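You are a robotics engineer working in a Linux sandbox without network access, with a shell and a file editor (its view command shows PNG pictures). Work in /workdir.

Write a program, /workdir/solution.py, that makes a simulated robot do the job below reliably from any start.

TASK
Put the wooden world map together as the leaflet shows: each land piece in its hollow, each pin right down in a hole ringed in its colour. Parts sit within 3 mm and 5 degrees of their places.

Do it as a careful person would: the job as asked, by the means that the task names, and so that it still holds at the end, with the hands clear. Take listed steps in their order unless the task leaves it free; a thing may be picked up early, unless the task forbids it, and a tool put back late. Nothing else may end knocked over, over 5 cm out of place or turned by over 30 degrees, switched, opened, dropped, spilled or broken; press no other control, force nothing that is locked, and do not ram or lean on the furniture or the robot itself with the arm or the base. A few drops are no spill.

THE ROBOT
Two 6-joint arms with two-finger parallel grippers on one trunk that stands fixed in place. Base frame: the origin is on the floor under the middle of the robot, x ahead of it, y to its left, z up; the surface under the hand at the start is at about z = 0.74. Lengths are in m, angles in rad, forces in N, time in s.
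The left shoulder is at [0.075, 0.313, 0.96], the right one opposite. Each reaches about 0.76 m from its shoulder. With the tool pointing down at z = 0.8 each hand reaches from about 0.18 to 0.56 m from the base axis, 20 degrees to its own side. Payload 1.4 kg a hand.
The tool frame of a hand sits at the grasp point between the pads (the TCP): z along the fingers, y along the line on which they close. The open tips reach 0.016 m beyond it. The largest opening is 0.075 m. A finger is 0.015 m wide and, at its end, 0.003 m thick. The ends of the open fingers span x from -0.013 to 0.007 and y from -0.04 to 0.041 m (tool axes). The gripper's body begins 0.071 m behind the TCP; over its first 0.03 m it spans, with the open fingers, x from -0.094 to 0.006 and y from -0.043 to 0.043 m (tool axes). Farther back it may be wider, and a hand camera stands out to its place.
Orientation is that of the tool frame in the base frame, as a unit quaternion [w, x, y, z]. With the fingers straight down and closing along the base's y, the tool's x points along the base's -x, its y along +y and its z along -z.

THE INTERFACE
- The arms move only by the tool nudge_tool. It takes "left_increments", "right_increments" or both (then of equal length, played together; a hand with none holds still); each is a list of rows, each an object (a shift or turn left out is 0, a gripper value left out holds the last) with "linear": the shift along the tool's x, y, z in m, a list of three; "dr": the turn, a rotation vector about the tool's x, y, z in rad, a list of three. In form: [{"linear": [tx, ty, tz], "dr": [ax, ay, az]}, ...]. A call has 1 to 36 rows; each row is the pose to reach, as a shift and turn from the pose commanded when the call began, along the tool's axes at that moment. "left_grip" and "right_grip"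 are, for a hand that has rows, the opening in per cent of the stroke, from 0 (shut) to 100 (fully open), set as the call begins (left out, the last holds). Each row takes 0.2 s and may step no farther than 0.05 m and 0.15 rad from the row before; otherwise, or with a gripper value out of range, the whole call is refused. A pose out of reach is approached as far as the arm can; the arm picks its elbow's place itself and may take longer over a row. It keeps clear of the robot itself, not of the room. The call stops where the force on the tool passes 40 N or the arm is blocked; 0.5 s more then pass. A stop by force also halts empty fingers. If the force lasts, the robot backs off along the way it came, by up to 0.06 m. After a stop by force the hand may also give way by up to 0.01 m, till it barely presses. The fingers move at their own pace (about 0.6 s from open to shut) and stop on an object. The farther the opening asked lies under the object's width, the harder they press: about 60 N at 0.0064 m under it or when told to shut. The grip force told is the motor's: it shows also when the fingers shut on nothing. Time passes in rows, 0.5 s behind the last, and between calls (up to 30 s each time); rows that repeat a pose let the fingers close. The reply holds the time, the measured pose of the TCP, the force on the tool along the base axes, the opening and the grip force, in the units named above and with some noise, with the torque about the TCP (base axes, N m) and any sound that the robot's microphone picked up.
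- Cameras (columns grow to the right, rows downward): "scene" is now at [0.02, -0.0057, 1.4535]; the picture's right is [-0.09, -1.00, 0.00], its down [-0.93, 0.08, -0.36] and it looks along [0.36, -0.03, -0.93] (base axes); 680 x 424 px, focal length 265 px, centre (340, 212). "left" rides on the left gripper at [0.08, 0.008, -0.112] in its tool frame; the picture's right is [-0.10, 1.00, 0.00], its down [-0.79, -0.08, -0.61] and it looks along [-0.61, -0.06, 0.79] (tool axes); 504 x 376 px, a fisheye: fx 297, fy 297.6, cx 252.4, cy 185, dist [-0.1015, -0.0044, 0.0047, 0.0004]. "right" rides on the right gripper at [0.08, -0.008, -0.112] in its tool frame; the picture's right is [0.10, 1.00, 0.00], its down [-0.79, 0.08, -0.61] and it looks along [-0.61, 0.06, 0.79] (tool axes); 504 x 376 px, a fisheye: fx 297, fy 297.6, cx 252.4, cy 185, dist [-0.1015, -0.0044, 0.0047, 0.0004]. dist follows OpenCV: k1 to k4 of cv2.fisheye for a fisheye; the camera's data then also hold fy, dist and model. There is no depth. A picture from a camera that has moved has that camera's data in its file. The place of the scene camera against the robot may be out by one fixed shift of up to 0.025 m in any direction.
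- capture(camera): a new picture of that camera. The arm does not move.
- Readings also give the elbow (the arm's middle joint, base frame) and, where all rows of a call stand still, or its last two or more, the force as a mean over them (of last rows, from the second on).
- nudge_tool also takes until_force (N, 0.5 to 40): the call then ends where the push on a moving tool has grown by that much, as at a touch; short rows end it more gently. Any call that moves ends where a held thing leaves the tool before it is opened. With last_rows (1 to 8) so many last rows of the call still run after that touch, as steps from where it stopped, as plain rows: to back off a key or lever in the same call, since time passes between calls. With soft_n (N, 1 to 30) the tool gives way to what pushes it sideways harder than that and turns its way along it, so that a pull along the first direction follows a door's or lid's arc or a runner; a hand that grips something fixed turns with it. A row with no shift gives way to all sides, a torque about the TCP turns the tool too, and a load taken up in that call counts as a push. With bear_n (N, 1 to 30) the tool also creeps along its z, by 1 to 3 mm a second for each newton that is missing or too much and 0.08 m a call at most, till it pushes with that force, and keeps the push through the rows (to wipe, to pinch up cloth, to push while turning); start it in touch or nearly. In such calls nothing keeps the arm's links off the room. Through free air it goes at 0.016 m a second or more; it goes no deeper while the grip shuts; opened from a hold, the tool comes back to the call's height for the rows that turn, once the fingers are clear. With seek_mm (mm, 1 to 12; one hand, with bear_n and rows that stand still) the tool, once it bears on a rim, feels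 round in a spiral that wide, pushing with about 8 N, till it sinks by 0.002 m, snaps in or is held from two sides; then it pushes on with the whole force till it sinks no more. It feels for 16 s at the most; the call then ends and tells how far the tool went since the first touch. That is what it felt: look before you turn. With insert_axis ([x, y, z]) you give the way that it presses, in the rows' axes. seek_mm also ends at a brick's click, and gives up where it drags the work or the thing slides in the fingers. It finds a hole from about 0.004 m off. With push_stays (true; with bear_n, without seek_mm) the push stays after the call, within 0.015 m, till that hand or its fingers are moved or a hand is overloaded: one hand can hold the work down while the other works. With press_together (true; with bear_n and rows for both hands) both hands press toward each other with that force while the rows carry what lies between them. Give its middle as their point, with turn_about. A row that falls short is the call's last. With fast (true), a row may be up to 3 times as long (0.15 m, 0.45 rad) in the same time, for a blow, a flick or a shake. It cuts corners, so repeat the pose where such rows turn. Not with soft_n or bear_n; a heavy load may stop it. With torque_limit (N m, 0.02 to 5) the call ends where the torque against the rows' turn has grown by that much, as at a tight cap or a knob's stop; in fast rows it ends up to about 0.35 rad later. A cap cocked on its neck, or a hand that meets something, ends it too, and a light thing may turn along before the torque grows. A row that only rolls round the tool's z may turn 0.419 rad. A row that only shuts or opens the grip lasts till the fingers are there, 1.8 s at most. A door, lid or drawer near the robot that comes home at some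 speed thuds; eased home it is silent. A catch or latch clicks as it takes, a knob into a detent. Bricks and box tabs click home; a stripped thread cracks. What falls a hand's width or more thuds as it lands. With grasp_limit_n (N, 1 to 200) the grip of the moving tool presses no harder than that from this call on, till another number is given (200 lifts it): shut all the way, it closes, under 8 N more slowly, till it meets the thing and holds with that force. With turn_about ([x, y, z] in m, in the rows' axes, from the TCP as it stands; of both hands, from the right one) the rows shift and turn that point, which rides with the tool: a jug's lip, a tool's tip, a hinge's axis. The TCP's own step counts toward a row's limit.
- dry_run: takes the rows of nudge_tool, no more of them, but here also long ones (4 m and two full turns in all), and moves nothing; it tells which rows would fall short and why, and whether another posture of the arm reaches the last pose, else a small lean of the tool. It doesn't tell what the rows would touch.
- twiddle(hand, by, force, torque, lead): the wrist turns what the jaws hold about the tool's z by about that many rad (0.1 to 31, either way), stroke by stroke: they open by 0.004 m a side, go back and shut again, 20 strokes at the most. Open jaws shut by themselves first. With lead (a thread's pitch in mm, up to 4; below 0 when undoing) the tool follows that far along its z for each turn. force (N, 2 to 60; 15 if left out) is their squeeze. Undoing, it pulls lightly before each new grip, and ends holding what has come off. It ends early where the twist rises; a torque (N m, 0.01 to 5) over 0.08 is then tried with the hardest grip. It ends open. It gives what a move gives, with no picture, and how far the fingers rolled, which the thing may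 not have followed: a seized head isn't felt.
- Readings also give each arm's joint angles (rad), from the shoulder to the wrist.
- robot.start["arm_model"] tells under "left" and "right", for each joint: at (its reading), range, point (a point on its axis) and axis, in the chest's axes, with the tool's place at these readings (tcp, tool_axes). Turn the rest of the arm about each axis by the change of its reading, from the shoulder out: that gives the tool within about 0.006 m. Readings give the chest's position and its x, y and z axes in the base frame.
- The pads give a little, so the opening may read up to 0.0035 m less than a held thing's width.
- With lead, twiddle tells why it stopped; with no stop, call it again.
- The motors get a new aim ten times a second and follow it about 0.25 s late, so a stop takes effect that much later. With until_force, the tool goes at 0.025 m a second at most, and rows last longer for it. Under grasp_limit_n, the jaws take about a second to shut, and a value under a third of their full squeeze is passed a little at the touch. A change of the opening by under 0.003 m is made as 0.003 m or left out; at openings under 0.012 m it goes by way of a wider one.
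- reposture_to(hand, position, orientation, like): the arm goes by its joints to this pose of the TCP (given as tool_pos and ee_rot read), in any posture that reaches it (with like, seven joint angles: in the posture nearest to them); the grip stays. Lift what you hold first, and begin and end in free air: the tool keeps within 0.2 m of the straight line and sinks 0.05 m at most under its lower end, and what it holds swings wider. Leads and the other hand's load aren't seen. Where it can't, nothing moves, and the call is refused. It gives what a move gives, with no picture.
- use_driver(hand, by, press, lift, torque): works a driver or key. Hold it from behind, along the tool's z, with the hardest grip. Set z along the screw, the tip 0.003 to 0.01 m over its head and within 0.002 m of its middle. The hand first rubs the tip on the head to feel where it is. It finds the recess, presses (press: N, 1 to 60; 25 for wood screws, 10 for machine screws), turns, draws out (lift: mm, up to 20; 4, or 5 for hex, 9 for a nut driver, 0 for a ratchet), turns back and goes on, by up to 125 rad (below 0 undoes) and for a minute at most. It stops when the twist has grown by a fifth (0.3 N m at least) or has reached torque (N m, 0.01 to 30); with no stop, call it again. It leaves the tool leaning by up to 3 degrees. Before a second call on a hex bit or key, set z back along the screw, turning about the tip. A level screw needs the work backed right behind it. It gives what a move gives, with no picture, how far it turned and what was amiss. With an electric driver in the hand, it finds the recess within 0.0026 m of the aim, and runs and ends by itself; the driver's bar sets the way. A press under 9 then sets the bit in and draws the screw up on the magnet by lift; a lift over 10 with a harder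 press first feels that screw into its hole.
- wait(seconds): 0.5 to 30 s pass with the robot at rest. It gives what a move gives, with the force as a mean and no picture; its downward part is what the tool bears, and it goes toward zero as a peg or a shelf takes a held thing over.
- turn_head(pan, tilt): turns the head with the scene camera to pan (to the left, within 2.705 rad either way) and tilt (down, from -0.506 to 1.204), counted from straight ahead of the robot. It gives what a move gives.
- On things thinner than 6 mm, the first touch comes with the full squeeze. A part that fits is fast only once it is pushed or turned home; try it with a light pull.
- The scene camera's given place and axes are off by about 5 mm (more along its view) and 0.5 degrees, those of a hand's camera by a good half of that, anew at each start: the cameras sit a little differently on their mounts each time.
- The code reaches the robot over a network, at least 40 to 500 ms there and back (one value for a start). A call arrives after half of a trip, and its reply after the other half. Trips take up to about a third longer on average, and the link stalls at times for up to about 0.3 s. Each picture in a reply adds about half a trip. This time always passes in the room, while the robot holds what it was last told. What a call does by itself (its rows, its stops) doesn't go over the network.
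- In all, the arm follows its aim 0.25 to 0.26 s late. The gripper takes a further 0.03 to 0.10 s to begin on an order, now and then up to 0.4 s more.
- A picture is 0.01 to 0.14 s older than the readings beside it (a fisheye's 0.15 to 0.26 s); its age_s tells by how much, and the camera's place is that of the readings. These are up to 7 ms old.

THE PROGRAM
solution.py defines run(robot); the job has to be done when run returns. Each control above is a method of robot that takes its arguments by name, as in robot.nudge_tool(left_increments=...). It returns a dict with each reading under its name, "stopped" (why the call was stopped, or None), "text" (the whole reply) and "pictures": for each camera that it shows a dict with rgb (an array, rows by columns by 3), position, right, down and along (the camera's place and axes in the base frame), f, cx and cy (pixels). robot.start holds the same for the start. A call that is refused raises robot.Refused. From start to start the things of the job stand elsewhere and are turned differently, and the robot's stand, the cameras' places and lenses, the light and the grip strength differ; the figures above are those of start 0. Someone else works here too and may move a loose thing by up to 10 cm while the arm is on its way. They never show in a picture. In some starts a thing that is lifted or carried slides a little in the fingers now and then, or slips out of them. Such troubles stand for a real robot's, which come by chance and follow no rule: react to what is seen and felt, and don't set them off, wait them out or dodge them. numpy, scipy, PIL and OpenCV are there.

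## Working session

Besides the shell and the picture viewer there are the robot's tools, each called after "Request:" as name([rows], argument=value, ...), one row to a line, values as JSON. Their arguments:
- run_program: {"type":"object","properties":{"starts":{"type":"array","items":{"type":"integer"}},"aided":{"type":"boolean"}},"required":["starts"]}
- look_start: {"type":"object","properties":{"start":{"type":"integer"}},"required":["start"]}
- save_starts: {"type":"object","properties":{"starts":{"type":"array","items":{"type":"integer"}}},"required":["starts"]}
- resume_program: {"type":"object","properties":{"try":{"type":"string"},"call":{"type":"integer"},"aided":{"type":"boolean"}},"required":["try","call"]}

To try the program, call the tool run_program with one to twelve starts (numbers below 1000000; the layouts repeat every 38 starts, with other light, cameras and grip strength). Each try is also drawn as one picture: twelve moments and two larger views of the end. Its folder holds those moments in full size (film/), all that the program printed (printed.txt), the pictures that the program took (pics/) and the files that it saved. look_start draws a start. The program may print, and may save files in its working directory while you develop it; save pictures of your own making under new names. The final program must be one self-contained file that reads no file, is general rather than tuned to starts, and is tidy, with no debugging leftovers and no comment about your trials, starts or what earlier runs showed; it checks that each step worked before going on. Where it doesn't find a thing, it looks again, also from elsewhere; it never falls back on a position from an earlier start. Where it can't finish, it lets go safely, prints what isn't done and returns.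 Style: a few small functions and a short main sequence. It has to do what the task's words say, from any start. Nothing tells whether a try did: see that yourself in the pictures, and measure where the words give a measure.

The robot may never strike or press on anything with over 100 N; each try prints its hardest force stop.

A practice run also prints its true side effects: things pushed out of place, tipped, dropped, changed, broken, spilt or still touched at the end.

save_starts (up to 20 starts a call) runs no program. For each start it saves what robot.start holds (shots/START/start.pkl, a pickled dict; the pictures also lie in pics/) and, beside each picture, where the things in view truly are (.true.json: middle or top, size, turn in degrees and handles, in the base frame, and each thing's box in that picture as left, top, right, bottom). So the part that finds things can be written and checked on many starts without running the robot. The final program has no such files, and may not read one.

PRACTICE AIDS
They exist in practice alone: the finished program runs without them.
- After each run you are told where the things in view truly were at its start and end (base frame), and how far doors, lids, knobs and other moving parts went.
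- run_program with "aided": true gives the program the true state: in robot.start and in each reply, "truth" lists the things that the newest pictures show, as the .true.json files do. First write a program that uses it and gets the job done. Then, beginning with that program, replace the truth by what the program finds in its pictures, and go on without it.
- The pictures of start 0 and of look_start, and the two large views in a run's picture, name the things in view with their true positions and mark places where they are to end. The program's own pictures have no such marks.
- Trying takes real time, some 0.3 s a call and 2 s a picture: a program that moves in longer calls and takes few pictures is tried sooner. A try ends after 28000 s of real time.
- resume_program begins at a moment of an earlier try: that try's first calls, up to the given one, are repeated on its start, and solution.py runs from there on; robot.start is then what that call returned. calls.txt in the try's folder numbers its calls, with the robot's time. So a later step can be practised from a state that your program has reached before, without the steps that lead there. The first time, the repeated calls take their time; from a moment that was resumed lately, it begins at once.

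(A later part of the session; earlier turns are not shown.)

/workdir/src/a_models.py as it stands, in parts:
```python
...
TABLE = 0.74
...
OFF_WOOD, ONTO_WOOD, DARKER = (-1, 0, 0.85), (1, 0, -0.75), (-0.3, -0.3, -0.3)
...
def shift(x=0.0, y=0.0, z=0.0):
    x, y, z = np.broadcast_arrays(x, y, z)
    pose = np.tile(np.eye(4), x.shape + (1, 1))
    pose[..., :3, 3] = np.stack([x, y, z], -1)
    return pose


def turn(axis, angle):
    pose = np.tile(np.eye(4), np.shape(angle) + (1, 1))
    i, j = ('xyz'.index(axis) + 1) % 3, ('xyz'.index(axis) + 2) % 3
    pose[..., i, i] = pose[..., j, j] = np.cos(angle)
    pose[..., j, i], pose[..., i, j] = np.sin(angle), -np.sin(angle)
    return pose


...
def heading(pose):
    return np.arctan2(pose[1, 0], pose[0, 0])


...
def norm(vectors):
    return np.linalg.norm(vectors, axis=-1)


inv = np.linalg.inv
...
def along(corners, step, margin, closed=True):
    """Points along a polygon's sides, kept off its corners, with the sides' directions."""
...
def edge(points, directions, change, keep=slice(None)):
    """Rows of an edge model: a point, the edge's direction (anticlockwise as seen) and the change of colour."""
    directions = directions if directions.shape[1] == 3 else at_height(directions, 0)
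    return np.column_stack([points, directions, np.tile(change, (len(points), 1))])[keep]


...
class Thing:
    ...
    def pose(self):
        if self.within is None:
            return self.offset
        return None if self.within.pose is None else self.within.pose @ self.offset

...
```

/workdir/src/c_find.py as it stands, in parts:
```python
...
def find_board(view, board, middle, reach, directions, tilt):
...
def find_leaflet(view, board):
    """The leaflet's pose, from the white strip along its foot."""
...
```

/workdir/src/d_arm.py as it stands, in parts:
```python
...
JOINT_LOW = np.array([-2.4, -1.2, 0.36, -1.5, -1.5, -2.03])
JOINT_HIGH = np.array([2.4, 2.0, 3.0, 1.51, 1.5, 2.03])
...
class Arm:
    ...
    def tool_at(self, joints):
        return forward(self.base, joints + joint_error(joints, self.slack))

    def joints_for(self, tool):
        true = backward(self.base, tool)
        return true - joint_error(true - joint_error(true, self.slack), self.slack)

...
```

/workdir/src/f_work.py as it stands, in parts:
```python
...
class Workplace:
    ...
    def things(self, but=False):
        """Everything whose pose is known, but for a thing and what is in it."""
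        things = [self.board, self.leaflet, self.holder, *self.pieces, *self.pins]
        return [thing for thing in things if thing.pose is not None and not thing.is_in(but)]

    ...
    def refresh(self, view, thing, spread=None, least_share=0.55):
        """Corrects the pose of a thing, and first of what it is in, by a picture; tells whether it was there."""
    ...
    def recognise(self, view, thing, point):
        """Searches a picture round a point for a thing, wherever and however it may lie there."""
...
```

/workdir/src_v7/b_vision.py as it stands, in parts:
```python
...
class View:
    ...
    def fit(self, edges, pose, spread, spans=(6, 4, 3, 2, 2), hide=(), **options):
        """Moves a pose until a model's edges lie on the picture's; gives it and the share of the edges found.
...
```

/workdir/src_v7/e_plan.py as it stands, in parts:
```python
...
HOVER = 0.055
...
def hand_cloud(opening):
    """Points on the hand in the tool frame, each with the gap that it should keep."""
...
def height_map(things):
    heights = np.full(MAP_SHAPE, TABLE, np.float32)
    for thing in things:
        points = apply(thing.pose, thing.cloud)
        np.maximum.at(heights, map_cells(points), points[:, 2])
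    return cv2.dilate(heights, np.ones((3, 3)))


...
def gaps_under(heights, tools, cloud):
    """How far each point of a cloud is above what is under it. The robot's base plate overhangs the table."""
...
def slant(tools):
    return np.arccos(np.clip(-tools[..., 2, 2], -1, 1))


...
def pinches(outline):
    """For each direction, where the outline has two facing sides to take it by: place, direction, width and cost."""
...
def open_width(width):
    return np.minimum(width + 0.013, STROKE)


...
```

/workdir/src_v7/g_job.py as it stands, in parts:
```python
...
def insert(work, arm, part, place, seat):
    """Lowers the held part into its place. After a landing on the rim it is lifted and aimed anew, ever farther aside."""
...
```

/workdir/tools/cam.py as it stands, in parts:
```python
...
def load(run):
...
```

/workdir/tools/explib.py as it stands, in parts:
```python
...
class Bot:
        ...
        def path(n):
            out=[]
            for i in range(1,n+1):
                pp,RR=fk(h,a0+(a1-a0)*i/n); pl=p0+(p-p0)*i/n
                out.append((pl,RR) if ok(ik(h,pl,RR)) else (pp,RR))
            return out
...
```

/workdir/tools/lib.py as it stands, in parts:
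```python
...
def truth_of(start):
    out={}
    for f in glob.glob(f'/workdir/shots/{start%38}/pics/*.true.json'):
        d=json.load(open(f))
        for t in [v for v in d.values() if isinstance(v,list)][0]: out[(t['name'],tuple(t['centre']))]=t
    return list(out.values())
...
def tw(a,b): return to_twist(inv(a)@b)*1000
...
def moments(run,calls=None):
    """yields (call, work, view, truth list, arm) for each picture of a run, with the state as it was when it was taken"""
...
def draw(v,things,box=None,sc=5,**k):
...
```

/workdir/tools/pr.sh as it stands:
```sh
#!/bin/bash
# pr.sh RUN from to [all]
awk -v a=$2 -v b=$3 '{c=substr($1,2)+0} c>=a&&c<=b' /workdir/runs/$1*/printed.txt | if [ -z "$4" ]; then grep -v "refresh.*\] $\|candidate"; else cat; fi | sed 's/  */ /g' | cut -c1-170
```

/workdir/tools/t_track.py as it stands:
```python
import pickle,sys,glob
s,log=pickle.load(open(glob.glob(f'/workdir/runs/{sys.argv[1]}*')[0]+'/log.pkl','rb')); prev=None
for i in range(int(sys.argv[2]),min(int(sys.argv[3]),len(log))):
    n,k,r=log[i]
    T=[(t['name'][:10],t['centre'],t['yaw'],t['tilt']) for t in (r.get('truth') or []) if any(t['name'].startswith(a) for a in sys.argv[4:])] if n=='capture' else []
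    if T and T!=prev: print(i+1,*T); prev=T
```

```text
truly, at the start (base frame, m): map board middle [0.363, -0.188, 0.749], turned -94.0 degrees; north america piece middle [0.291, 0.158, 0.756], turned 88.0 degrees; south america piece middle [0.414, 0.307, 0.747], turned -86.0 degrees; greenland piece middle [0.426, 0.096, 0.747], turned -97.0 degrees; africa piece middle [0.465, -0.538, 0.756], turned -76.0 degrees; europe piece middle [0.362, -0.656, 0.747], turned 81.0 degrees; asia piece middle [0.246, -0.523, 0.756], turned -92.0 degrees; australia piece middle [0.531, -0.413, 0.747], turned -17.0 degrees; blue map pin middle [0.515, 0.202, 0.761], turned -92.0 degrees; green map pin middle [0.513, 0.166, 0.761], turned -92.0 degrees; red map pin middle [0.512, 0.13, 0.761], turned -92.0 degrees; yellow map pin middle [0.511, 0.094, 0.761], turned -92.0 degrees; blue map pin middle [0.551, 0.2, 0.761], turned -92.0 degrees; green map pin middle [0.549, 0.164, 0.761], turned -92.0 degrees; red map pin middle [0.548, 0.128, 0.761], turned -92.0 degrees; yellow map pin middle [0.546, 0.092, 0.761], turned -92.0 degrees
truly, at the end (base frame, m): map board middle [0.363, -0.188, 0.749], turned -94.0 degrees; north america piece middle [0.412, -0.052, 0.77], turned -94.0 degrees; south america piece middle [0.317, -0.109, 0.761], turned -94.0 degrees; greenland piece middle [0.45, -0.133, 0.761], turned -94.0 degrees; africa piece middle [0.344, -0.199, 0.77], turned -94.0 degrees; europe piece middle [0.419, -0.214, 0.761], turned -94.0 degrees; asia piece middle [0.396, -0.31, 0.77], turned -94.0 degrees; australia piece middle [0.297, -0.334, 0.761], turned -94.0 degrees; blue map pin middle [0.405, -0.081, 0.771], turned 85.0 degrees; green map pin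 middle [0.33, -0.11, 0.771], turned 62.0 degrees; red map pin middle [0.408, -0.05, 0.771], turned -115.0 degrees; yellow map pin middle [0.318, -0.208, 0.771], turned -135.0 degrees; blue map pin middle [0.298, -0.334, 0.771], turned -145.0 degrees; green map pin middle [0.381, -0.313, 0.771], turned -144.0 degrees; red map pin middle [0.419, -0.228, 0.771], turned -125.0 degrees; yellow map pin middle [0.378, -0.273, 0.771], turned -124.0 degrees
                                                                                                                                                                                                                                                                                                                                                                                                                                                                                                                                                                                                                                                                                                                                                                                                                                                                                                                                                                                                                                                                                                                                                                                                                                                                                                                                                                                                                                                                                                                                                                                                                                                                                                                                                                                                                                                                                                                                                                                                                          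                                                                                                                                                                                                                                                                                                                                                                                                                                                                                                                             
real 2530 s, cpu 29 s, setbacks 0 undone []

start 379: the program ran to its end; ended at 882 s after 352 calls; force stops 0; side effects: none; picture: runs/031_start379/film.png
truly, at the start (base frame, m): map board middle [0.322, -0.206, 0.749], turned -93.0 degrees; north america piece middle [0.254, 0.163, 0.756], turned -96.0 degrees; south america piece middle [0.379, 0.25, 0.747], turned 83.0 degrees; greenland piece middle [0.392, 0.071, 0.747], turned -79.0 degrees; africa piece middle [0.339, -0.516, 0.756], turned -83.0 degrees; europe piece middle [0.48, -0.554, 0.747], turned -128.0 degrees; asia piece middle [0.184, -0.555, 0.756], turned -102.0 degrees; australia piece middle [0.539, -0.455, 0.747], turned -104.0 degrees; blue map pin middle [0.505, 0.218, 0.761], turned -110.0 degrees; green map pin middle [0.493, 0.184, 0.761], turned -110.0 degrees; red map pin middle [0.48, 0.15, 0.761], turned -110.0 degrees; yellow map pin middle [0.468, 0.116, 0.761], turned -110.0 degrees; blue map pin middle [0.539, 0.206, 0.761], turned -110.0 degrees; green map pin middle [0.526, 0.172, 0.761], turned -110.0 degrees; red map pin middle [0.514, 0.138, 0.761], turned -110.0 degrees; yellow map pin middle [0.502, 0.104, 0.761], turned -110.0 degrees
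truly, at the end (base frame, m): map board middle [0.322, -0.206, 0.749], turned -93.0 degrees; north america piece middle [0.368, -0.07, 0.77], turned -93.0 degrees; south america piece middle [0.276, -0.129, 0.761], turned -93.0 degrees; greenland piece middle [0.407, -0.151, 0.761], turned -92.0 degrees; africa piece middle [0.304, -0.218, 0.77], turned -92.0 degrees; europe piece middle [0.379, -0.232, 0.761], turned -92.0 degrees; asia piece middle [0.358, -0.328, 0.77], turned -93.0 degrees; australia piece middle [0.259, -0.354, 0.761], turned -93.0 degrees; blue map pin middle [0.503, 0.218, 0.761], turned -109.0 degrees; green map pin middle [0.492, 0.184, 0.761], turned -109.0 degrees; red map pin middle [0.48, 0.15, 0.761], turned -109.0 degrees; yellow map pin middle [0.468, 0.116, 0.761], turned -109.0 degrees; blue map pin middle [0.26, -0.355, 0.771], turned 175.0 degrees; green map pin middle [0.526, 0.173, 0.761], turned -109.0 degrees; red map pin middle [0.514, 0.139, 0.761], turned -109.0 degrees; yellow map pin middle [0.502, 0.105, 0.761], turned -109.0 degrees
                                                                                                                                                                                                                                                                                                                                                                                                                                                                                                                                                                                                                                                                                                                                                                                                                                                                                                                                                                                                                                                                                                                                                                                                                                                                                                                                                  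                                                                                                                                                                                                                                                                                                                                                                                                                                                                                                                                                                                                                                                                                                                                                                                                                                                                                                                                                                                            
real 1161 s, cpu 29 s, setbacks 8 undone ['the green pin of South America', 'the red pin of North America', 'the blue pin of North America', 'the red pin of Europe', 'the yellow pin of Africa', 'the yellow pin of Asia', 'the green pin of Asia']

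start 362: the program ran to its end; ended at 1503 s after 738 calls; force stops 0; side effects: none; picture: runs/031_start362/film.png
truly, at the start (base frame, m): map board middle [0.396, 0.017, 0.749], turned -91.0 degrees; north america piece middle [0.223, 0.339, 0.756], turned -86.0 degrees; south america piece middle [0.34, 0.5, 0.747], turned -22.0 degrees; greenland piece middle [0.327, 0.336, 0.747], turned -83.0 degrees; africa piece middle [0.502, -0.275, 0.756], turned -78.0 degrees; europe piece middle [0.526, -0.447, 0.747], turned 111.0 degrees; asia piece middle [0.294, -0.371, 0.756], turned -89.0 degrees; australia piece middle [0.643, -0.367, 0.747], turned -100.0 degrees; blue map pin middle [0.564, 0.346, 0.761], turned -84.0 degrees; green map pin middle [0.567, 0.31, 0.761], turned -84.0 degrees; red map pin middle [0.571, 0.274, 0.761], turned -84.0 degrees; yellow map pin middle [0.429, 0.311, 0.746], turned -148.0 degrees; blue map pin middle [0.6, 0.349, 0.761], turned -84.0 degrees; green map pin middle [0.603, 0.313, 0.761], turned -84.0 degrees; red map pin middle [0.607, 0.278, 0.761], turned -84.0 degrees; yellow map pin middle [0.412, 0.375, 0.746], turned -18.0 degrees
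truly, at the end (base frame, m): map board middle [0.397, 0.017, 0.749], turned -91.0 degrees; north america piece middle [0.438, 0.155, 0.77], turned -91.0 degrees; south america piece middle [0.347, 0.094, 0.761], turned -91.0 degrees; greenland piece middle [0.481, 0.075, 0.761], turned -91.0 degrees; africa piece middle [0.377, 0.004, 0.77], turned -91.0 degrees; europe piece middle [0.454, -0.007, 0.761], turned -91.0 degrees; asia piece middle [0.435, -0.103, 0.77], turned -91.0 degrees; australia piece middle [0.337, -0.133, 0.761], turned -91.0 degrees; blue map pin middle [0.432, 0.125, 0.771], turned -42.0 degrees; green map pin middle [0.36, 0.093, 0.771], turned 148.0 degrees; red map pin middle [0.434, 0.156, 0.771], turned -11.0 degrees; yellow map pin middle [0.415, -0.067, 0.771], turned -160.0 degrees; blue map pin middle [0.338, -0.133, 0.771], turned -151.0 degrees; green map pin middle [0.42, -0.106, 0.771], turned -141.0 degrees; red map pin middle [0.455, -0.021, 0.771], turned -121.0 degrees; yellow map pin middle [0.352, -0.006, 0.771], turned 113.0 degrees
                                                                                                                                                                                                                                                                                                                                                                                                                                                                                                                                                                                                                                                                                                                                                                                                                                                                                                                                                                                                                                                                                                                                                                                                                                                                                                                                                    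                                                                                                                                                                                                                                                                                                                                                                                                                                                                                                                                                                                                                                                                                                                                                                                                                                                                                                                                                                                                                                                                                                                                                                                                   
real 2579 s, cpu 42 s, setbacks 3 undone []

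start 350: the program ran to its end; ended at 1376 s after 572 calls; force stops 0; side effects: none; picture: runs/031_start350/film.png
truly, at the start (base frame, m): map board middle [0.38, -0.101, 0.749], turned -82.0 degrees; north america piece middle [0.227, 0.218, 0.756], turned -71.0 degrees; south america piece middle [0.355, 0.431, 0.747], turned 122.0 degrees; greenland piece middle [0.364, 0.212, 0.747], turned 115.0 degrees; africa piece middle [0.435, -0.409, 0.756], turned 77.0 degrees; europe piece middle [0.482, -0.523, 0.747], turned -88.0 degrees; asia piece middle [0.299, -0.5, 0.756], turned -81.0 degrees; australia piece middle [0.577, -0.444, 0.747], turned 12.0 degrees; blue map pin middle [0.358, 0.287, 0.746], turned 3.0 degrees; green map pin middle [0.539, 0.242, 0.761], turned -85.0 degrees; red map pin middle [0.542, 0.206, 0.761], turned -85.0 degrees; yellow map pin middle [0.545, 0.171, 0.761], turned -85.0 degrees; blue map pin middle [0.572, 0.281, 0.761], turned -85.0 degrees; green map pin middle [0.575, 0.245, 0.761], turned -85.0 degrees; red map pin middle [0.578, 0.209, 0.761], turned -85.0 degrees; yellow map pin middle [0.581, 0.173, 0.761], turned -85.0 degrees
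truly, at the end (base frame, m): map board middle [0.38, -0.101, 0.749], turned -82.0 degrees; north america piece middle [0.401, 0.041, 0.77], turned -83.0 degrees; south america piece middle [0.32, -0.034, 0.761], turned -82.0 degrees; greenland piece middle [0.454, -0.031, 0.761], turned -83.0 degrees; africa piece middle [0.363, -0.116, 0.77], turned -83.0 degrees; europe piece middle [0.441, -0.116, 0.761], turned -83.0 degrees; asia piece middle [0.436, -0.213, 0.77], turned -82.0 degrees; australia piece middle [0.344, -0.257, 0.761], turned -82.0 degrees; blue map pin middle [0.4, 0.011, 0.771], turned 86.0 degrees; green map pin middle [0.333, -0.032, 0.771], turned -42.0 degrees; red map pin middle [0.398, 0.042, 0.771], turned -26.0 degrees; yellow map pin middle [0.339, -0.13, 0.771], turned -123.0 degrees; blue map pin middle [0.345, -0.258, 0.771], turned -141.0 degrees; green map pin middle [0.422, -0.219, 0.771], turned -132.0 degrees; red map pin middle [0.444, -0.13, 0.771], turned -131.0 degrees; yellow map pin middle [0.411, -0.181, 0.771], turned -123.0 degrees
                                                                                                                                                                                                                                                                                                                                                                                                                                                                                                                                                                                                                                                                                                                                                                                                                                                                                                                                                                                                                                                                                                                                                                                                                                                                                                                                                   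                                                                                                                                                                                                                                                                                                                                                                                                                                                                                                                                                                                                                                                                                                                                                                                                                                                                                                                                                                                                                                                                                                                                                                                                    
real 2435 s, cpu 33 s, setbacks 0 undone []

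start 377: the program ran to its end; ended at 1316 s after 583 calls; force stops 0; side effects: none; picture: runs/031_start377/film.png
truly, at the start (base frame, m): map board middle [0.296, -0.148, 0.749], turned -95.0 degrees; north america piece middle [0.209, 0.239, 0.756], turned -81.0 degrees; south america piece middle [0.348, 0.318, 0.747], turned 136.0 degrees; greenland piece middle [0.316, 0.158, 0.747], turned -73.0 degrees; africa piece middle [0.352, -0.496, 0.756], turned -98.0 degrees; europe piece middle [0.494, -0.526, 0.747], turned 125.0 degrees; asia piece middle [0.159, -0.497, 0.756], turned -88.0 degrees; australia piece middle [0.46, -0.376, 0.747], turned 97.0 degrees; blue map pin middle [0.449, 0.258, 0.761], turned -97.0 degrees; green map pin middle [0.444, 0.223, 0.761], turned -97.0 degrees; red map pin middle [0.44, 0.187, 0.761], turned -97.0 degrees; yellow map pin middle [0.435, 0.151, 0.761], turned -97.0 degrees; blue map pin middle [0.484, 0.254, 0.761], turned -97.0 degrees; green map pin middle [0.48, 0.218, 0.761], turned -97.0 degrees; red map pin middle [0.475, 0.183, 0.761], turned -97.0 degrees; yellow map pin middle [0.471, 0.147, 0.761], turned -97.0 degrees
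truly, at the end (base frame, m): map board middle [0.296, -0.148, 0.749], turned -95.0 degrees; north america piece middle [0.348, -0.014, 0.77], turned -95.0 degrees; south america piece middle [0.253, -0.069, 0.761], turned -95.0 degrees; greenland piece middle [0.385, -0.096, 0.761], turned -95.0 degrees; africa piece middle [0.276, -0.158, 0.77], turned -95.0 degrees; europe piece middle [0.351, -0.176, 0.761], turned -95.0 degrees; asia piece middle [0.325, -0.271, 0.77], turned -95.0 degrees; australia piece middle [0.226, -0.293, 0.761], turned -95.0 degrees; blue map pin middle [0.227, -0.294, 0.771], turned 175.0 degrees; green map pin middle [0.31, -0.273, 0.771], turned -155.0 degrees; red map pin middle [0.351, -0.19, 0.771], turned -136.0 degrees; yellow map pin middle [0.308, -0.233, 0.771], turned -146.0 degrees; blue map pin middle [0.341, -0.043, 0.771], turned -145.0 degrees; green map pin middle [0.266, -0.07, 0.771], turned -155.0 degrees; red map pin middle [0.345, -0.012, 0.771], turned -125.0 degrees; yellow map pin middle [0.25, -0.167, 0.771], turned -146.0 degrees
                                                                                                                                                                                                                                                                                                                                                                                                                                                                                                                                                                                                                                                                                                                                                                                                                                                                                                                                                                                                                                                                                                                                                                                                                                                                                                                                           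                                                                                                                                                                                                                                                                                                                                                                                                                                                                                                                                                                                                                                                                                                                                                                                                                                                                                                                                                                                                                                                                                                                                                                                                            
real 2335 s, cpu 30 s, setbacks 2 undone []
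```

```bash
cd /workdir && python tools/rep.py 031 | sed 's/  */ /g' | cut -c1-125
```

```text
== 031_start345 real 2107 s, cpu 33 s, setbacks 1 undone []
 [195 p76 t414] SETBACK the Africa is no longer where it was
 inserts 323230333030304030303030 surveys 3
 pieces 0.1/0/1 0.5/0/0 0.8/0/0 0.6/0/0 0.4/0/0 1.4/0/0 1.8/0/0
 pins 0/t0 0/t0 0/t0 0/t0 0/t0 0/t0 0/t0 0/t0
== 031_start350 real 2435 s, cpu 33 s, setbacks 0 undone []
 inserts 222222240304030403036030 surveys 3
 pieces 1.1/0/1 0.9/0/0 1.8/0/1 1.6/0/0 1.1/0/1 0.6/0/1 0.7/0/0
 pins 0/t0 0/t0 0/t0 0/t0 0/t0 0/t0 0/t0 0/t0
== 031_start362 real 2579 s, cpu 42 s, setbacks 3 undone []
 [169 p67 t364] SETBACK the Australia doesn't sit right
 [207] STOPPED stopped in row 9 (right hand): the held thing left the tool; the commanded pose is now the measured one
 [207 p80 t427] SETBACK the right arm stopped: stopped in row 9 (right hand): the held thing left the tool; the commanded pos
 [208 p80 t430] RESYNC 2.8 True
 [394 p140 t821] SETBACK the yellow pin is no longer where it was
 inserts 5223203d230600330074030303030 surveys 4
 pieces 0.6/0/0 1.0/0/0 1.3/0/0 1.4/0/0 1.2/0/0 0.9/0/0 0.3/0/0
 pins 0/t0 0/t0 0/t0 0/t0 0/t0 0/t0 0/t0 0/t0
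== 031_start363 real 2503 s, cpu 29 s, setbacks 3 undone []
 [132 p51 t344] SETBACK the Australia is no longer where it was
 [219] STOPPED stopped in row 6 (right hand): the held thing left the tool; the commanded pose is now the measured one
 [219 p81 t527] SETBACK the right arm stopped: stopped in row 6 (right hand): the held thing left the tool; the commanded pos
 [220 p81 t531] RESYNC 3.9 True
 [232] STOPPED stopped in row 13 (right hand): the held thing left the tool; the commanded pose is now the measured one
 [232 p85 t551] SETBACK the right arm stopped: stopped in row 13 (right hand): the held thing left the tool; the commanded po
 [233 p85 t554] RESYNC 3.0 True
 inserts 23403320053030303040303030 surveys 2
 pieces 1.2/0/0 1.1/0/1 1.3/0/1 1.0/0/0 0.3/0/1 0.3/0/0 0.8/0/1
 pins 0/t0 0/t0 0/t0 0/t0 0/t0 0/t0 0/t0 0/t0
== 031_start365 real 743 s, cpu 32 s, setbacks 8 undone ['Australia', 'Europ
 [106 p50 t245] SETBACK Greenland doesn't go into its hollow
 [126 p55 t288] SETBACK the Greenland has slipped in the fingers
 [169 p67 t391] SETBACK the South America is no longer where it was
 [222 p86 t503] SETBACK no way to take the Australia to its place
 [236 p91 t538] SETBACK no way to take the Australia to its place
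 [250 p96 t572] SETBACK no way to take the Australia to its place
 [254 p97 t579] SETBACK no way to take the Australia to its place
 [260 p99 t589] SETBACK no way to take the Australia to its place
 inserts f03024 surveys 5
 pieces 0.6/0/0 0.5/0/0 1.5/0/1 379.8/-14/115 423.9/-14/104 341.9/-14/3 309.1/-14/8
 pins - - - - - - - -
== 031_start369 real 3201 s, cpu 69 s, setbacks 3 undone []
 [234 p92 t606] SETBACK the Australia doesn't sit right
 [292] STOPPED stopped in row 8 (right hand): the held thing left the tool; the commanded pose is now the measured one
 [292 p110 t706] SETBACK the right arm stopped: stopped in row 8 (right hand): the held thing left the tool; the commanded po
 [293 p110 t708] RESYNC 5.0 True
 [332] STOPPED stopped in row 8 (right hand): the held thing left the tool; the commanded pose is now the measured one
 [332 p123 t771] SETBACK the right arm stopped: stopped in row 8 (right hand): the held thing left the tool; the commanded po
 [333 p123 t774] RESYNC 4.8 True
 [431 p155 t954] SHORT out of reach, approached as far as the arm can: row 6
 [436 p156 t963] RESYNC 9.2 True
 inserts 235220030243303300300340404030608 surveys 8
 pieces 0.6/0/1 1.0/0/1 0.7/0/1 1.2/0/0 0.3/0/1 0.5/0/0 1.4/0/1
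 pins 0/t0 0/t0 0/t0 0/t1 0/t0 0/t0 0/t0 0/t0
== 031_start373 real 2314 s, cpu 28 s, setbacks 1 undone []
 [356 p123 t787] SETBACK the yellow pin is no longer where it was
 inserts 234022b230303003030303030 surveys 2
 pieces 1.0/0/0 1.2/0/0 1.2/0/0 0.5/0/0 0.9/0/0 0.7/0/0 0.6/0/0
 pins 0/t0 0/t0 0/t0 0/t0 0/t0 0/t0 0/t0 0/t0
== 031_start374 real 2530 s, cpu 29 s, setbacks 0 undone []
 [290 p102 t694] SHORT out of reach, approached as far as the arm can: row 11
 [295 p103 t705] RESYNC 14.3 True
 inserts 23383224030303030407030 surveys 2
 pieces 0.8/0/0 0.7/0/0 0.4/0/0 0.5/0/0 0.7/0/0 1.1/0/0 1.1/0/0
 pins 0/t0 0/t0 0/t0 0/t1 0/t0 0/t0 0/t0 0/t0
== 031_start375 real 2315 s, cpu 33 s, setbacks 1 undone []
 [183 p77 t364] SETBACK Australia doesn't go into its hollow
 inserts 233f53243030403030303030 surveys 3
 pieces 0.9/0/0 0.8/0/0 1.1/0/0 0.4/0/0 0.2/0/0 0.9/0/0 1.7/0/0
 pins 0/t1 0/t0 0/t0 0/t0 0/t0 0/t0 0/t0 0/t0
== 031_start377 real 2335 s, cpu 30 s, setbacks 2 undone []
 [134 p49 t306] SETBACK the Australia can't be put into the hollow as it is held
 [184 p63 t420] SETBACK the Europe is no longer where it was
 [289 p99 t612] SHORT out of reach, approached as far as the arm can: row 13
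 [294 p100 t622] RESYNC 7.3 True
 inserts 2220603233030304030403030 surveys 5
 pieces 1.2/0/0 1.1/0/0 1.3/0/0 1.0/0/0 1.4/0/0 1.3/0/0 1.1/0/0
 pins 0/t0 0/t0 0/t0 0/t0 0/t0 0/t0 0/t0 0/t0
== 031_start378 real 2445 s, cpu 32 s, setbacks 0 undone []
 inserts 223033b53030303040304030 surveys 3
 pieces 0.2/0/0 0.8/0/0 1.2/0/0 1.0/0/0 1.0/0/0 0.9/0/0 0.3/0/0
 pins 0/t0 0/t0 0/t0 0/t0 0/t0 0/t0 0/t0 0/t0
== 031_start379 real 1161 s, cpu 29 s, setbacks 8 undone ['the green pin of 
 [268 p96 t570] SETBACK the green pin is no longer where it was
 [280 p99 t614] SETBACK the green pin is no longer where it was
 [292 p102 t659] SETBACK the green pin is no longer where it was
 [304 p105 t703] SETBACK the green pin is no longer where it was
 [316 p108 t748] SETBACK the green pin is no longer where it was
 [328 p111 t793] SETBACK the green pin is no longer where it was
 [340 p114 t837] SETBACK the green pin is no longer where it was
 [352 p117 t882] SETBACK the green pin is no longer where it was
 inserts 224832230000000000 surveys 2
 pieces 1.3/0/1 1.2/0/0 1.4/0/0 1.1/0/0 0.7/0/1 1.6/0/1 2.1/0/0
 pins - - - 0/t0 - - - -
```

```bash
cd /workdir && tools/pr.sh 031_start379 260 281 all | cut -c1-140; python tools/t_track.py 031_start379 260 281 green | cut -c1-200
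```

```text
 [262 p94 t555] PUSHED 1 [ -0.67 19.31 13.9 -57.04 -3.07 2.38] [-0.3 -0.5 7.5] 24
 [266 p95 t563] refresh board 0.88 [ 0.81 4.25 -0.5 16.54 -7.96 0.62] 
 [266 p95 t563] refresh Australia 1.00 [-0.62 0.15 -0.3 -1.29 -1.48 -6.17] 
 [266 p95 t563] refresh blue pin 1.00 [-0.03 0.23 -1.03 -0.64 -0.57 0. ] 
 [266 p95 t563] CHECK blue pin [-0.03 0.23 -1.03] proud 0.2 T[0.26, -0.355] [0.756, 0.786] t0
 [266 p95 t563] BRING green pin hole in Asia cpu 20
 [266 p95 t563] plan green pin right to hole in Asia [ 0.33 -0.33] cost 2.69 hold 7 lean 0.70 leeway 0.0
 [268 p96 t570] refresh pin holder 0.37 [ 4.19 3.18 5. -11.1 -7.26 -11.19] UNSEEN
 [268 p96 t570] SETBACK the green pin is no longer where it was
 [272 p97 t581] refresh board 0.92 [ 2.24 -0.09 -0.83 -11.95 -8.97 -3.37] 
 [272 p97 t581] refresh Asia 0.99 [-1.71 0.6 -1.22 1.12 -1.29 -0.75] 
 [272 p97 t581] CHECK Asia [ 0.68 1.68 -1.23] app 0.8 top -0.1 T[0.358, -0.328] [0.754, 0.786] t0
 [272 p97 t581] refresh board 0.92 [ 0.73 -0.14 0.04 0.53 1.48 -0.6 ] 
 [272 p97 t581] refresh Asia 0.99 [-0.45 0.05 -0.82 -0.74 -2.29 0.09] 
 [276 p98 t595] refresh pin holder 0.87 [ 1.46 2.08 -0.41 3.59 1.86 4.17] 
 [276 p98 t595] refresh green pin 1.00 [-0.14 -0.01 -0.55 -0.38 -0.57 -0. ] 
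 [276 p98 t595] CHECK green pin [-0.14 -0.01 -0.55] proud 0.1 T[0.526, 0.173] [0.746, 0.776] t0
 [276 p98 t595] plan green pin right to hole in Asia [ 0.33 -0.33] cost 3.63 hold 7 lean 0.70 leeway 0.0
 [280 p99 t614] refresh pin holder 0.05 [-3.44 -4.82 -1.61 -5.96 3.82 99.92] UNSEEN
 [280 p99 t614] SETBACK the green pin is no longer where it was
266 ('greenland ', [0.407, -0.151, 0.761], -92.0, 0) ('green map ', [0.492, 0.184, 0.761], -109.0, 0) ('green map ', [0.526, 0.173, 0.761], -109.0, 0)
```

```bash
cd /workdir && cat > tools/t_over.py <<'E'
"""t_over.py thing box RUN:call:call ...  overlay of the expected (unrefreshed) model"""
import sys,re; sys.path.insert(0,'/workdir/tools')
from lib import *
ims=[]; box=int(sys.argv[2])
for spec in sys.argv[3:]:
    run,*cs=spec.split(':')
    for c,w,v,T,a in moments(run,set(map(int,cs))):
        ths=[t for t in w.things() if any(t.name.startswith(n) for n in sys.argv[1].rstrip('+').split(','))]
        if sys.argv[1].endswith('+'): [w.refresh(v,t) for t in ths]
        ims.append(draw(v,[(t,t.pose) for t in ths],box=box,sc=max(1,250//box) if box else 1))
cv2.imwrite('/workdir/v/m.png',np.hstack(ims))
E
python tools/t_over.py "pin h" 0 031_start379:268:280:292; grep "explain\|mount" runs/031_start379/printed.txt | cut -c1-150
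```

```text
   [21 p11 t49] mount left 1.0 [ 3.64 -0.26 -1.95 -0.48  1.67  3.05]
   [37 p18 t90] explain 1.1852154329010196
   [39 p19 t94] explain 1.2193738417768756
   [39 p19 t94] mount right 0.9875 [ 3.02  0.81 -2.54  2.33  0.18 -2.29]
   [39 p19 t94] explain 0.7750699934398753
```

View /workdir/v/m.png

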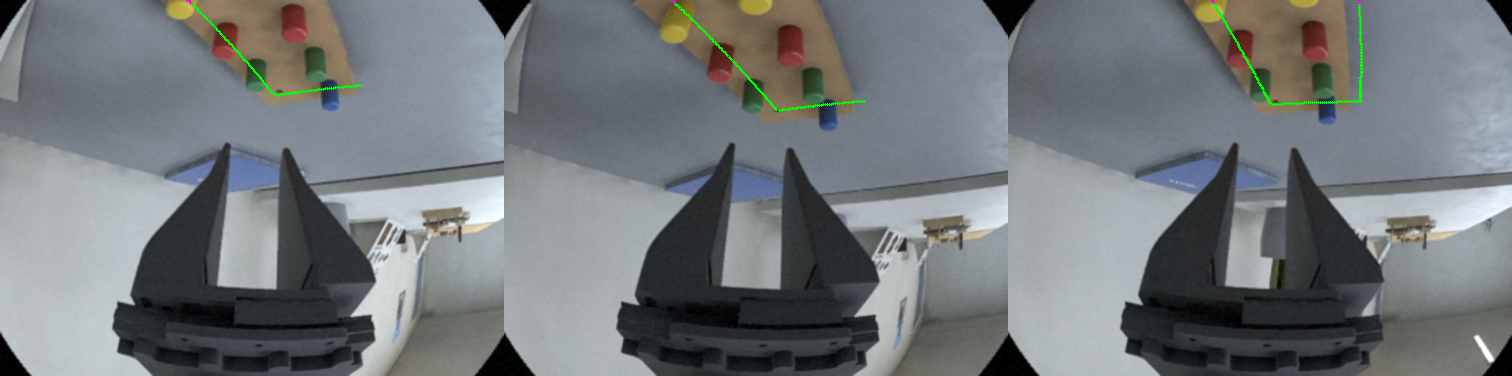

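```bash
cd /workdir && cat > tools/t_noway.py <<'E'
import sys,re; sys.path.insert(0,'/workdir/tools')
from lib import *
import lib
for c,w,v,T,a in moments(sys.argv[1],{int(sys.argv[2])}):
    p=[p for p in w.pieces if p.name==sys.argv[3]][0]; w.recognise(v,p,p.pose[:3,3]); arm=w.arms[1]
    print(p.pose[:3,3],np.degrees(heading(p.pose)),arm.slack*1000, w.leaflet.pose[:3,3],np.degrees(heading(w.leaflet.pose)))
    H=height_map(t for t in w.things() if t is not p)
    tools=p.pose@p.holds[0]
    for k in range(len(tools)):
        J=[arm.joints_for(shift(z=z)@tools[k]) for z in (0,HOVER)]; room=np.minimum(*[np.minimum(j-JOINT_LOW,JOINT_HIGH-j) for j in J])
        if room.min()>-0.03 and norm(arm.tool_at(J[0])[:3,3]-tools[k][:3,3])<0.01:
            g=gaps_under(H,tools[k],hand_cloud(open_width(p.holds[1][k])))
            print(k,'lean %.2f'%slant(tools[k]),'w %.0f'%(p.holds[1][k]*1000),'own %.2f'%p.holds[2][k],room,'gap %.1f'%(g.min()*1000),hand_cloud(open_width(p.holds[1][k]))[0][g.argmin()]*1000)
    print([(round(np.degrees(d)),round(wd*1000),round(c,2)) for _,d,wd,c in pinches(p.outline)])
    cv2.imwrite('/workdir/v/m.png',draw(v,[(p,p.pose)],sc=2))
E
tools/pr.sh 031_start365 216 222 all | cut -c1-140;  python tools/t_noway.py 031_start365 222 Australia
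```

```text
 [219 p85 t487] refresh board 0.96 [-6.59 -6.28 1.15 0.4 -5.41 1.04] 
 [219 p85 t487] refresh North America 1.00 [-0.01 -0.7 0.08 -0.16 2.21 11.87] 
 [219 p85 t487] CHECK North America [-0.6 0.12 0.06] app 0.4 top 0.0 T[0.497, 0.071] [0.754, 0.786] t0
 [219 p85 t487] refresh board 0.98 [-0.03 0.08 0.04 -0.71 0.29 -1.05] 
 [219 p85 t487] refresh North America 1.00 [-0.04 -0.28 0.08 1.02 -1.46 0.23] 
 [219 p85 t487] BRING Australia hollow cpu 26
 [222 p86 t503] candidate Australia level 0.740 score 0.47 share 0.53 gap -7.6 [ 750.74 -261.14 732.43]
 [222 p86 t503] candidate Australia level 0.740 score 0.46 share 0.99 gap -2.9 [ 747.35 -267.14 737.24]
 [222 p86 t503] SETBACK no way to take the Australia to its place
      candidate Australia level 0.740 score 0.47 share 0.53 gap -7.6 [ 750.74 -261.14  732.43]
      candidate Australia level 0.740 score 0.46 share 0.99 gap -2.9 [ 747.35 -267.14  737.24]
[ 0.75 -0.27  0.74] 150.2999685529815 [-4.88 -8.66 -1.88 48.76 22.35 25.25 11.    8.15  5.27 -5.81] [0.63 0.02 0.74] -6.000000000000001
276 lean 0.88 w 42 own 0.33 [ 2.24  0.48 -0.03  0.94  0.98  1.53] gap -246.6 [  7.    41.77 -27.5 ]
285 lean 0.88 w 41 own 0.18 [2.26 0.54 0.02 1.01 1.07 1.63] gap -246.6 [  7.   41.6 -27.5]
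294 lean 0.88 w 43 own 0.43 [2.27 0.64 0.27 1.17 1.15 1.72] gap -235.5 [  7.    42.29 -27.5 ]
303 lean 0.88 w 46 own 0.54 [2.3  0.62 0.24 1.18 1.25 1.81] gap -227.0 [  7.   46.6 -34.5]
311 lean 0.76 w 46 own 0.62 [ 2.32  0.5  -0.03  0.91  1.36  1.88] gap -196.8 [  7.    50.01 -41.5 ]
312 lean 0.88 w 46 own 0.62 [2.31 0.66 0.34 1.25 1.34 1.89] gap -193.5 [  7.    50.01 -41.5 ]
320 lean 0.76 w 47 own 0.52 [ 2.33  0.5  -0.03  0.92  1.44  1.96] gap -192.5 [-56.88  48.84 -38.16]
321 lean 0.88 w 47 own 0.52 [2.33 0.67 0.37 1.27 1.43 1.97] gap -192.0 [-56.88  48.84 -38.16]
329 lean 0.76 w 47 own 0.22 [ 2.35  0.5  -0.03  0.92  1.48  2.01] gap -192.5 [-56.88  48.82 -38.16]
330 lean 0.88 w 47 own 0.22 [2.35 0.66 0.34 1.26 1.47 2.01] gap -192.1 [-56.88  48.82 -38.16]
339 lean 0.88 w 47 own 0.24 [2.37 0.63 0.28 1.22 1.38 1.93] gap -178.7 [-66.51  53.11 -48.32]
348 lean 0.88 w 48 own 0.45 [2.39 0.59 0.16 1.14 1.29 1.85] gap -178.7 [-66.51  53.68 -48.32]
357 lean 0.88 w 50 own 0.63 [ 2.39  0.47 -0.03  1.02  1.2   1.76] gap -172.0 [-71.33  56.78 -53.4 ]
[(0, 42, np.float64(0.33)), (6, 41, np.float64(0.18)), (12, 43, np.float64(0.43)), (18, 46, np.float64(0.54)), (24, 46, np.float64(0.62)), (30, 47, np.float64(0.52)), (36, 47, np.float64(0.22)), (42, 47, np.float64(0.24)), (48, 48, np.float64(0.45)), (54, 50, np.float64(0.63)), (60, 51, np.float64(0.56)), (66, 51, np.float64(0.41)), (72, 50, np.float64(0.28)), (78, 50, np.float64(0.17)), (84, 50, np.float64(0.16)), (90, 50, np.float64(0.3)), (96, 49, np.float64(0.18)), (102, 49, np.float64(0.24)), (108, 49, np.float64(0.43)), (114, 49, np.float64(0.41)), (120, 48, np.float64(0.49)), (126, 48, np.float64(0.32)), (132, 49, np.float64(0.38)), (138, 31, np.float64(0.91)), (144, 33, np.float64(1.04)), (150, 41, np.float64(1.26)), (156, 41, np.float64(0.69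)), (162, 40, np.float64(0.44)), (168, 38, np.float64(0.54)), (174, 37, np.float64(0.47)), (180, 42, np.float64(0.33)), (186, 41, np.float64(0.18)), (192, 43, np.float64(0.43)), (198, 46, np.float64(0.54)), (204, 46, np.float64(0.62)), (210, 47, np.float64(0.52)), (216, 47, np.float64(0.22)), (222, 47, np.float64(0.24)), (228, 48, np.float64(0.45)), (234, 50, np.float64(0.63)), (240, 51, np.float64(0.56)), (246, 51, np.float64(0.41)), (252, 50, np.float64(0.28)), (258, 50, np.float64(0.17)), (264, 50, np.float64(0.16)), (270, 50, np.float64(0.3)), (276, 49, np.float64(0.18)), (282, 49, np.float64(0.24)), (288, 49, np.float64(0.43)), (294, 49, np.float64(0.41)), (300, 48, np.float64(0.49)), (306, 48, np.float64(0.32)), (312, 49, np.float64(0.38)), (318, 31, np.float64(0.91)), (324, 33, np.float64(1.04)), (330, 41, np.float64(1.26)), (336, 41, np.float64(0.69)), (342, 40, np.float64(0.44)), (348, 38, np.float64(0.54)), (354, 37, np.float64(0.47))]
```

View /workdir/v/m.png

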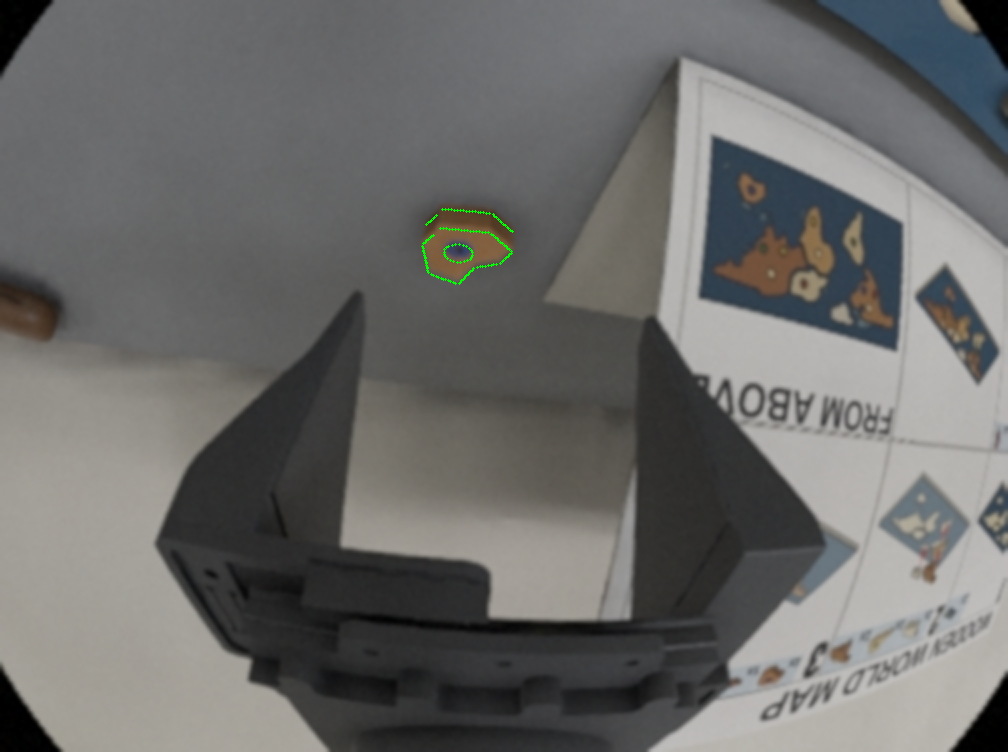

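```bash
cd /workdir && cat > tools/t_leaf.py <<'E'
import sys,re; sys.path.insert(0,'/workdir/tools')
from lib import *
for d in sorted(sum([glob.glob('/workdir/runs/'+a+'*') for a in sys.argv[1:]],[])):
    s,log=pickle.load(open(d+'/log.pkl','rb')); states=pickle.load(open(d+'/states.pkl','rb'))
    T=[t for n,k,r in log if n=='capture' for t in r.get('truth') or [] if 'leaflet' in t['name']]
    if not T: continue
    t=T[0]; P=shift(*t['centre'][:2],TABLE)@turn('z',np.radians(t['yaw']+90))
    seen=[]
    for c in sorted(states):
        o=states[c]['things'][2][0]
        if o is not None and c>41 and (not seen or not np.allclose(o,seen[-1])): seen.append(o)
    print(d[-8:],t.get('size'),*[(tw(P,o)[[0,1,5]]).round(0) for o in seen[:5]])
E
python tools/t_leaf.py 027 029 031
```

```text
start228 [0.42, 0.193, 0.265] [-102.   15.   -9.] [-86.  -5.  -9.]
start245 [0.42, 0.193, 0.265] [-89.  19. -17.] [-104.    1.  -17.] [-104.    4.  -17.] [-101.    4.  -17.] [-104.    4.  -17.]
start246 [0.42, 0.193, 0.265] [-98.  -9.  -9.] [-110.  -12.   -9.]
start253 [0.42, 0.193, 0.265] [-78.  -6.  -0.] [-103.  -24.  -26.]
start293 [0.42, 0.193, 0.265] [-98.  21.   9.] [-97.  -0.   9.] [-100.    6.    9.] [-97.  -3.   9.] [-97.  -0.   9.]
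start301 [0.42, 0.193, 0.265] [-94.  -1.   0.] [-99.   8.  26.]
start323 [0.42, 0.193, 0.265] [-95.   0.   9.] [-86.  -2.   9.]
start331 [0.42, 0.193, 0.265] [-118.    2.    9.] [-97.  -0.   9.] [-97.   3.   9.] [-97.  -0.   9.] [-94.   3.   9.]
start340 [0.42, 0.193, 0.265] [-104.    5.    0.] [-100.   -4.    0.] [-100.   -7.    0.]
start363 [0.42, 0.193, 0.265] [-82.   6. -17.] [-94. -17. -44.]
start369 [0.42, 0.193, 0.265] [-82. -12.   9.] [-97.  -0.   9.] [-97.  -3.   9.] [-97.  -0.   9.] [-97.  -3.   9.]
start373 [0.42, 0.193, 0.265] [-92.  24. -17.] [-98.  15.   9.]
start377 [0.42, 0.193, 0.265] [-71. -13.   0.] [-96.   5.  26.] [-96.   8.  26.]
start379 [0.42, 0.193, 0.265] [-74.  -5.  -9.] [-104.   -9.   -9.]
```

```bash
cd /workdir && cat > tools/t_leaf2.py <<'E'
import sys,re; sys.path.insert(0,'/workdir/tools')
from lib import *
import lib; lib.note=lambda *a:None
def edges(eye,foot=True):
    return edge(*along(np.array([[0, -0.21, 0], [RX, -0.21, 0.265], [RX, 0.21, 0.265], [0, 0.21, 0]]), 0.005, 0.005), DARKER)
RX=0.124
ims=[]
for d in sorted(sum([glob.glob('/workdir/runs/'+a+'*') for a in sys.argv[1:]],[])):
    run=d.split('/')[-1]; s,log=pickle.load(open(d+'/log.pkl','rb'))
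    T=[t for n,k,r in log if n=='capture' for t in r.get('truth') or [] if 'leaflet' in t['name']]+[t for t in truth_of(int(run.split('start')[1])) if 'leaflet' in t['name']]
    if not T: continue
    t=T[0]; P=shift(*t['centre'][:2],TABLE)@turn('z',np.radians(t['yaw']+90))@shift(-0.0965)
    cs=[i+1 for i,e in enumerate(log) if e[0]=='capture' and e[1]['camera']=='scene'][1:2]
    for c,w,v,_,a in moments(run,set(cs)):
        seen=find_board(v,w.board,(0.4,0),0.3,np.radians(np.arange(0,360,4)),0.01); v.pose=w.board.pose@inv(seen)@v.pose
        L=find_leaflet(v,w.board); F,sh=v.fit(edges,L,[0.02,0.02,1e-5,1e-5,1e-5,0.05],(8,6,4,3,2,2))
        print(run,tw(P,L)[[0,1,5]].round(0),tw(P,F)[[0,1,5]].round(0),'%.2f'%sh)
        w.leaflet.edges=edges; ims.append(draw(v,[(w.leaflet,F)],sc=2)[:260,300:1060])
cv2.imwrite('/workdir/v/m.png',np.vstack([np.hstack(ims[i:i+2]) for i in (0,2,4)]))
E
python tools/t_leaf2.py 031 027 029
```

```text
027_start228 [11. -5. -9.] [  9.  -1. -14.] 0.63
027_start245 [ -8.   1. -17.] [-9.  1. -3.] 0.64
027_start246 [-13. -12.  -9.] [-14. -11. -10.] 0.59
027_start253 [ -7. -24. -26.] [ -7. -21. -24.] 0.57
027_start293 [-1. -0.  9.] [-2.  2. -2.] 0.65
027_start301 [-2.  8. 26.] [-2.  9. 25.] 0.65
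029_start323 [11. -2.  9.] [ 7.  6. -1.] 0.62
029_start331 [-1. -0.  9.] [-2.  1. -1.] 0.64
029_start340 [-3. -4.  0.] [-4. -6. -5.] 0.67
031_start363 [  3. -17. -44.] [  1. -15. -28.] 0.67
031_start369 [-1. -0.  9.] [-3.  0. -4.] 0.67
031_start373 [-1. 15.  9.] [-1. 14. 23.] 0.70
031_start377 [ 1.  5. 26.] [-2.  9. 25.] 0.65
031_start379 [-7. -9. -9.] [ -9.  -4. -12.] 0.65
```

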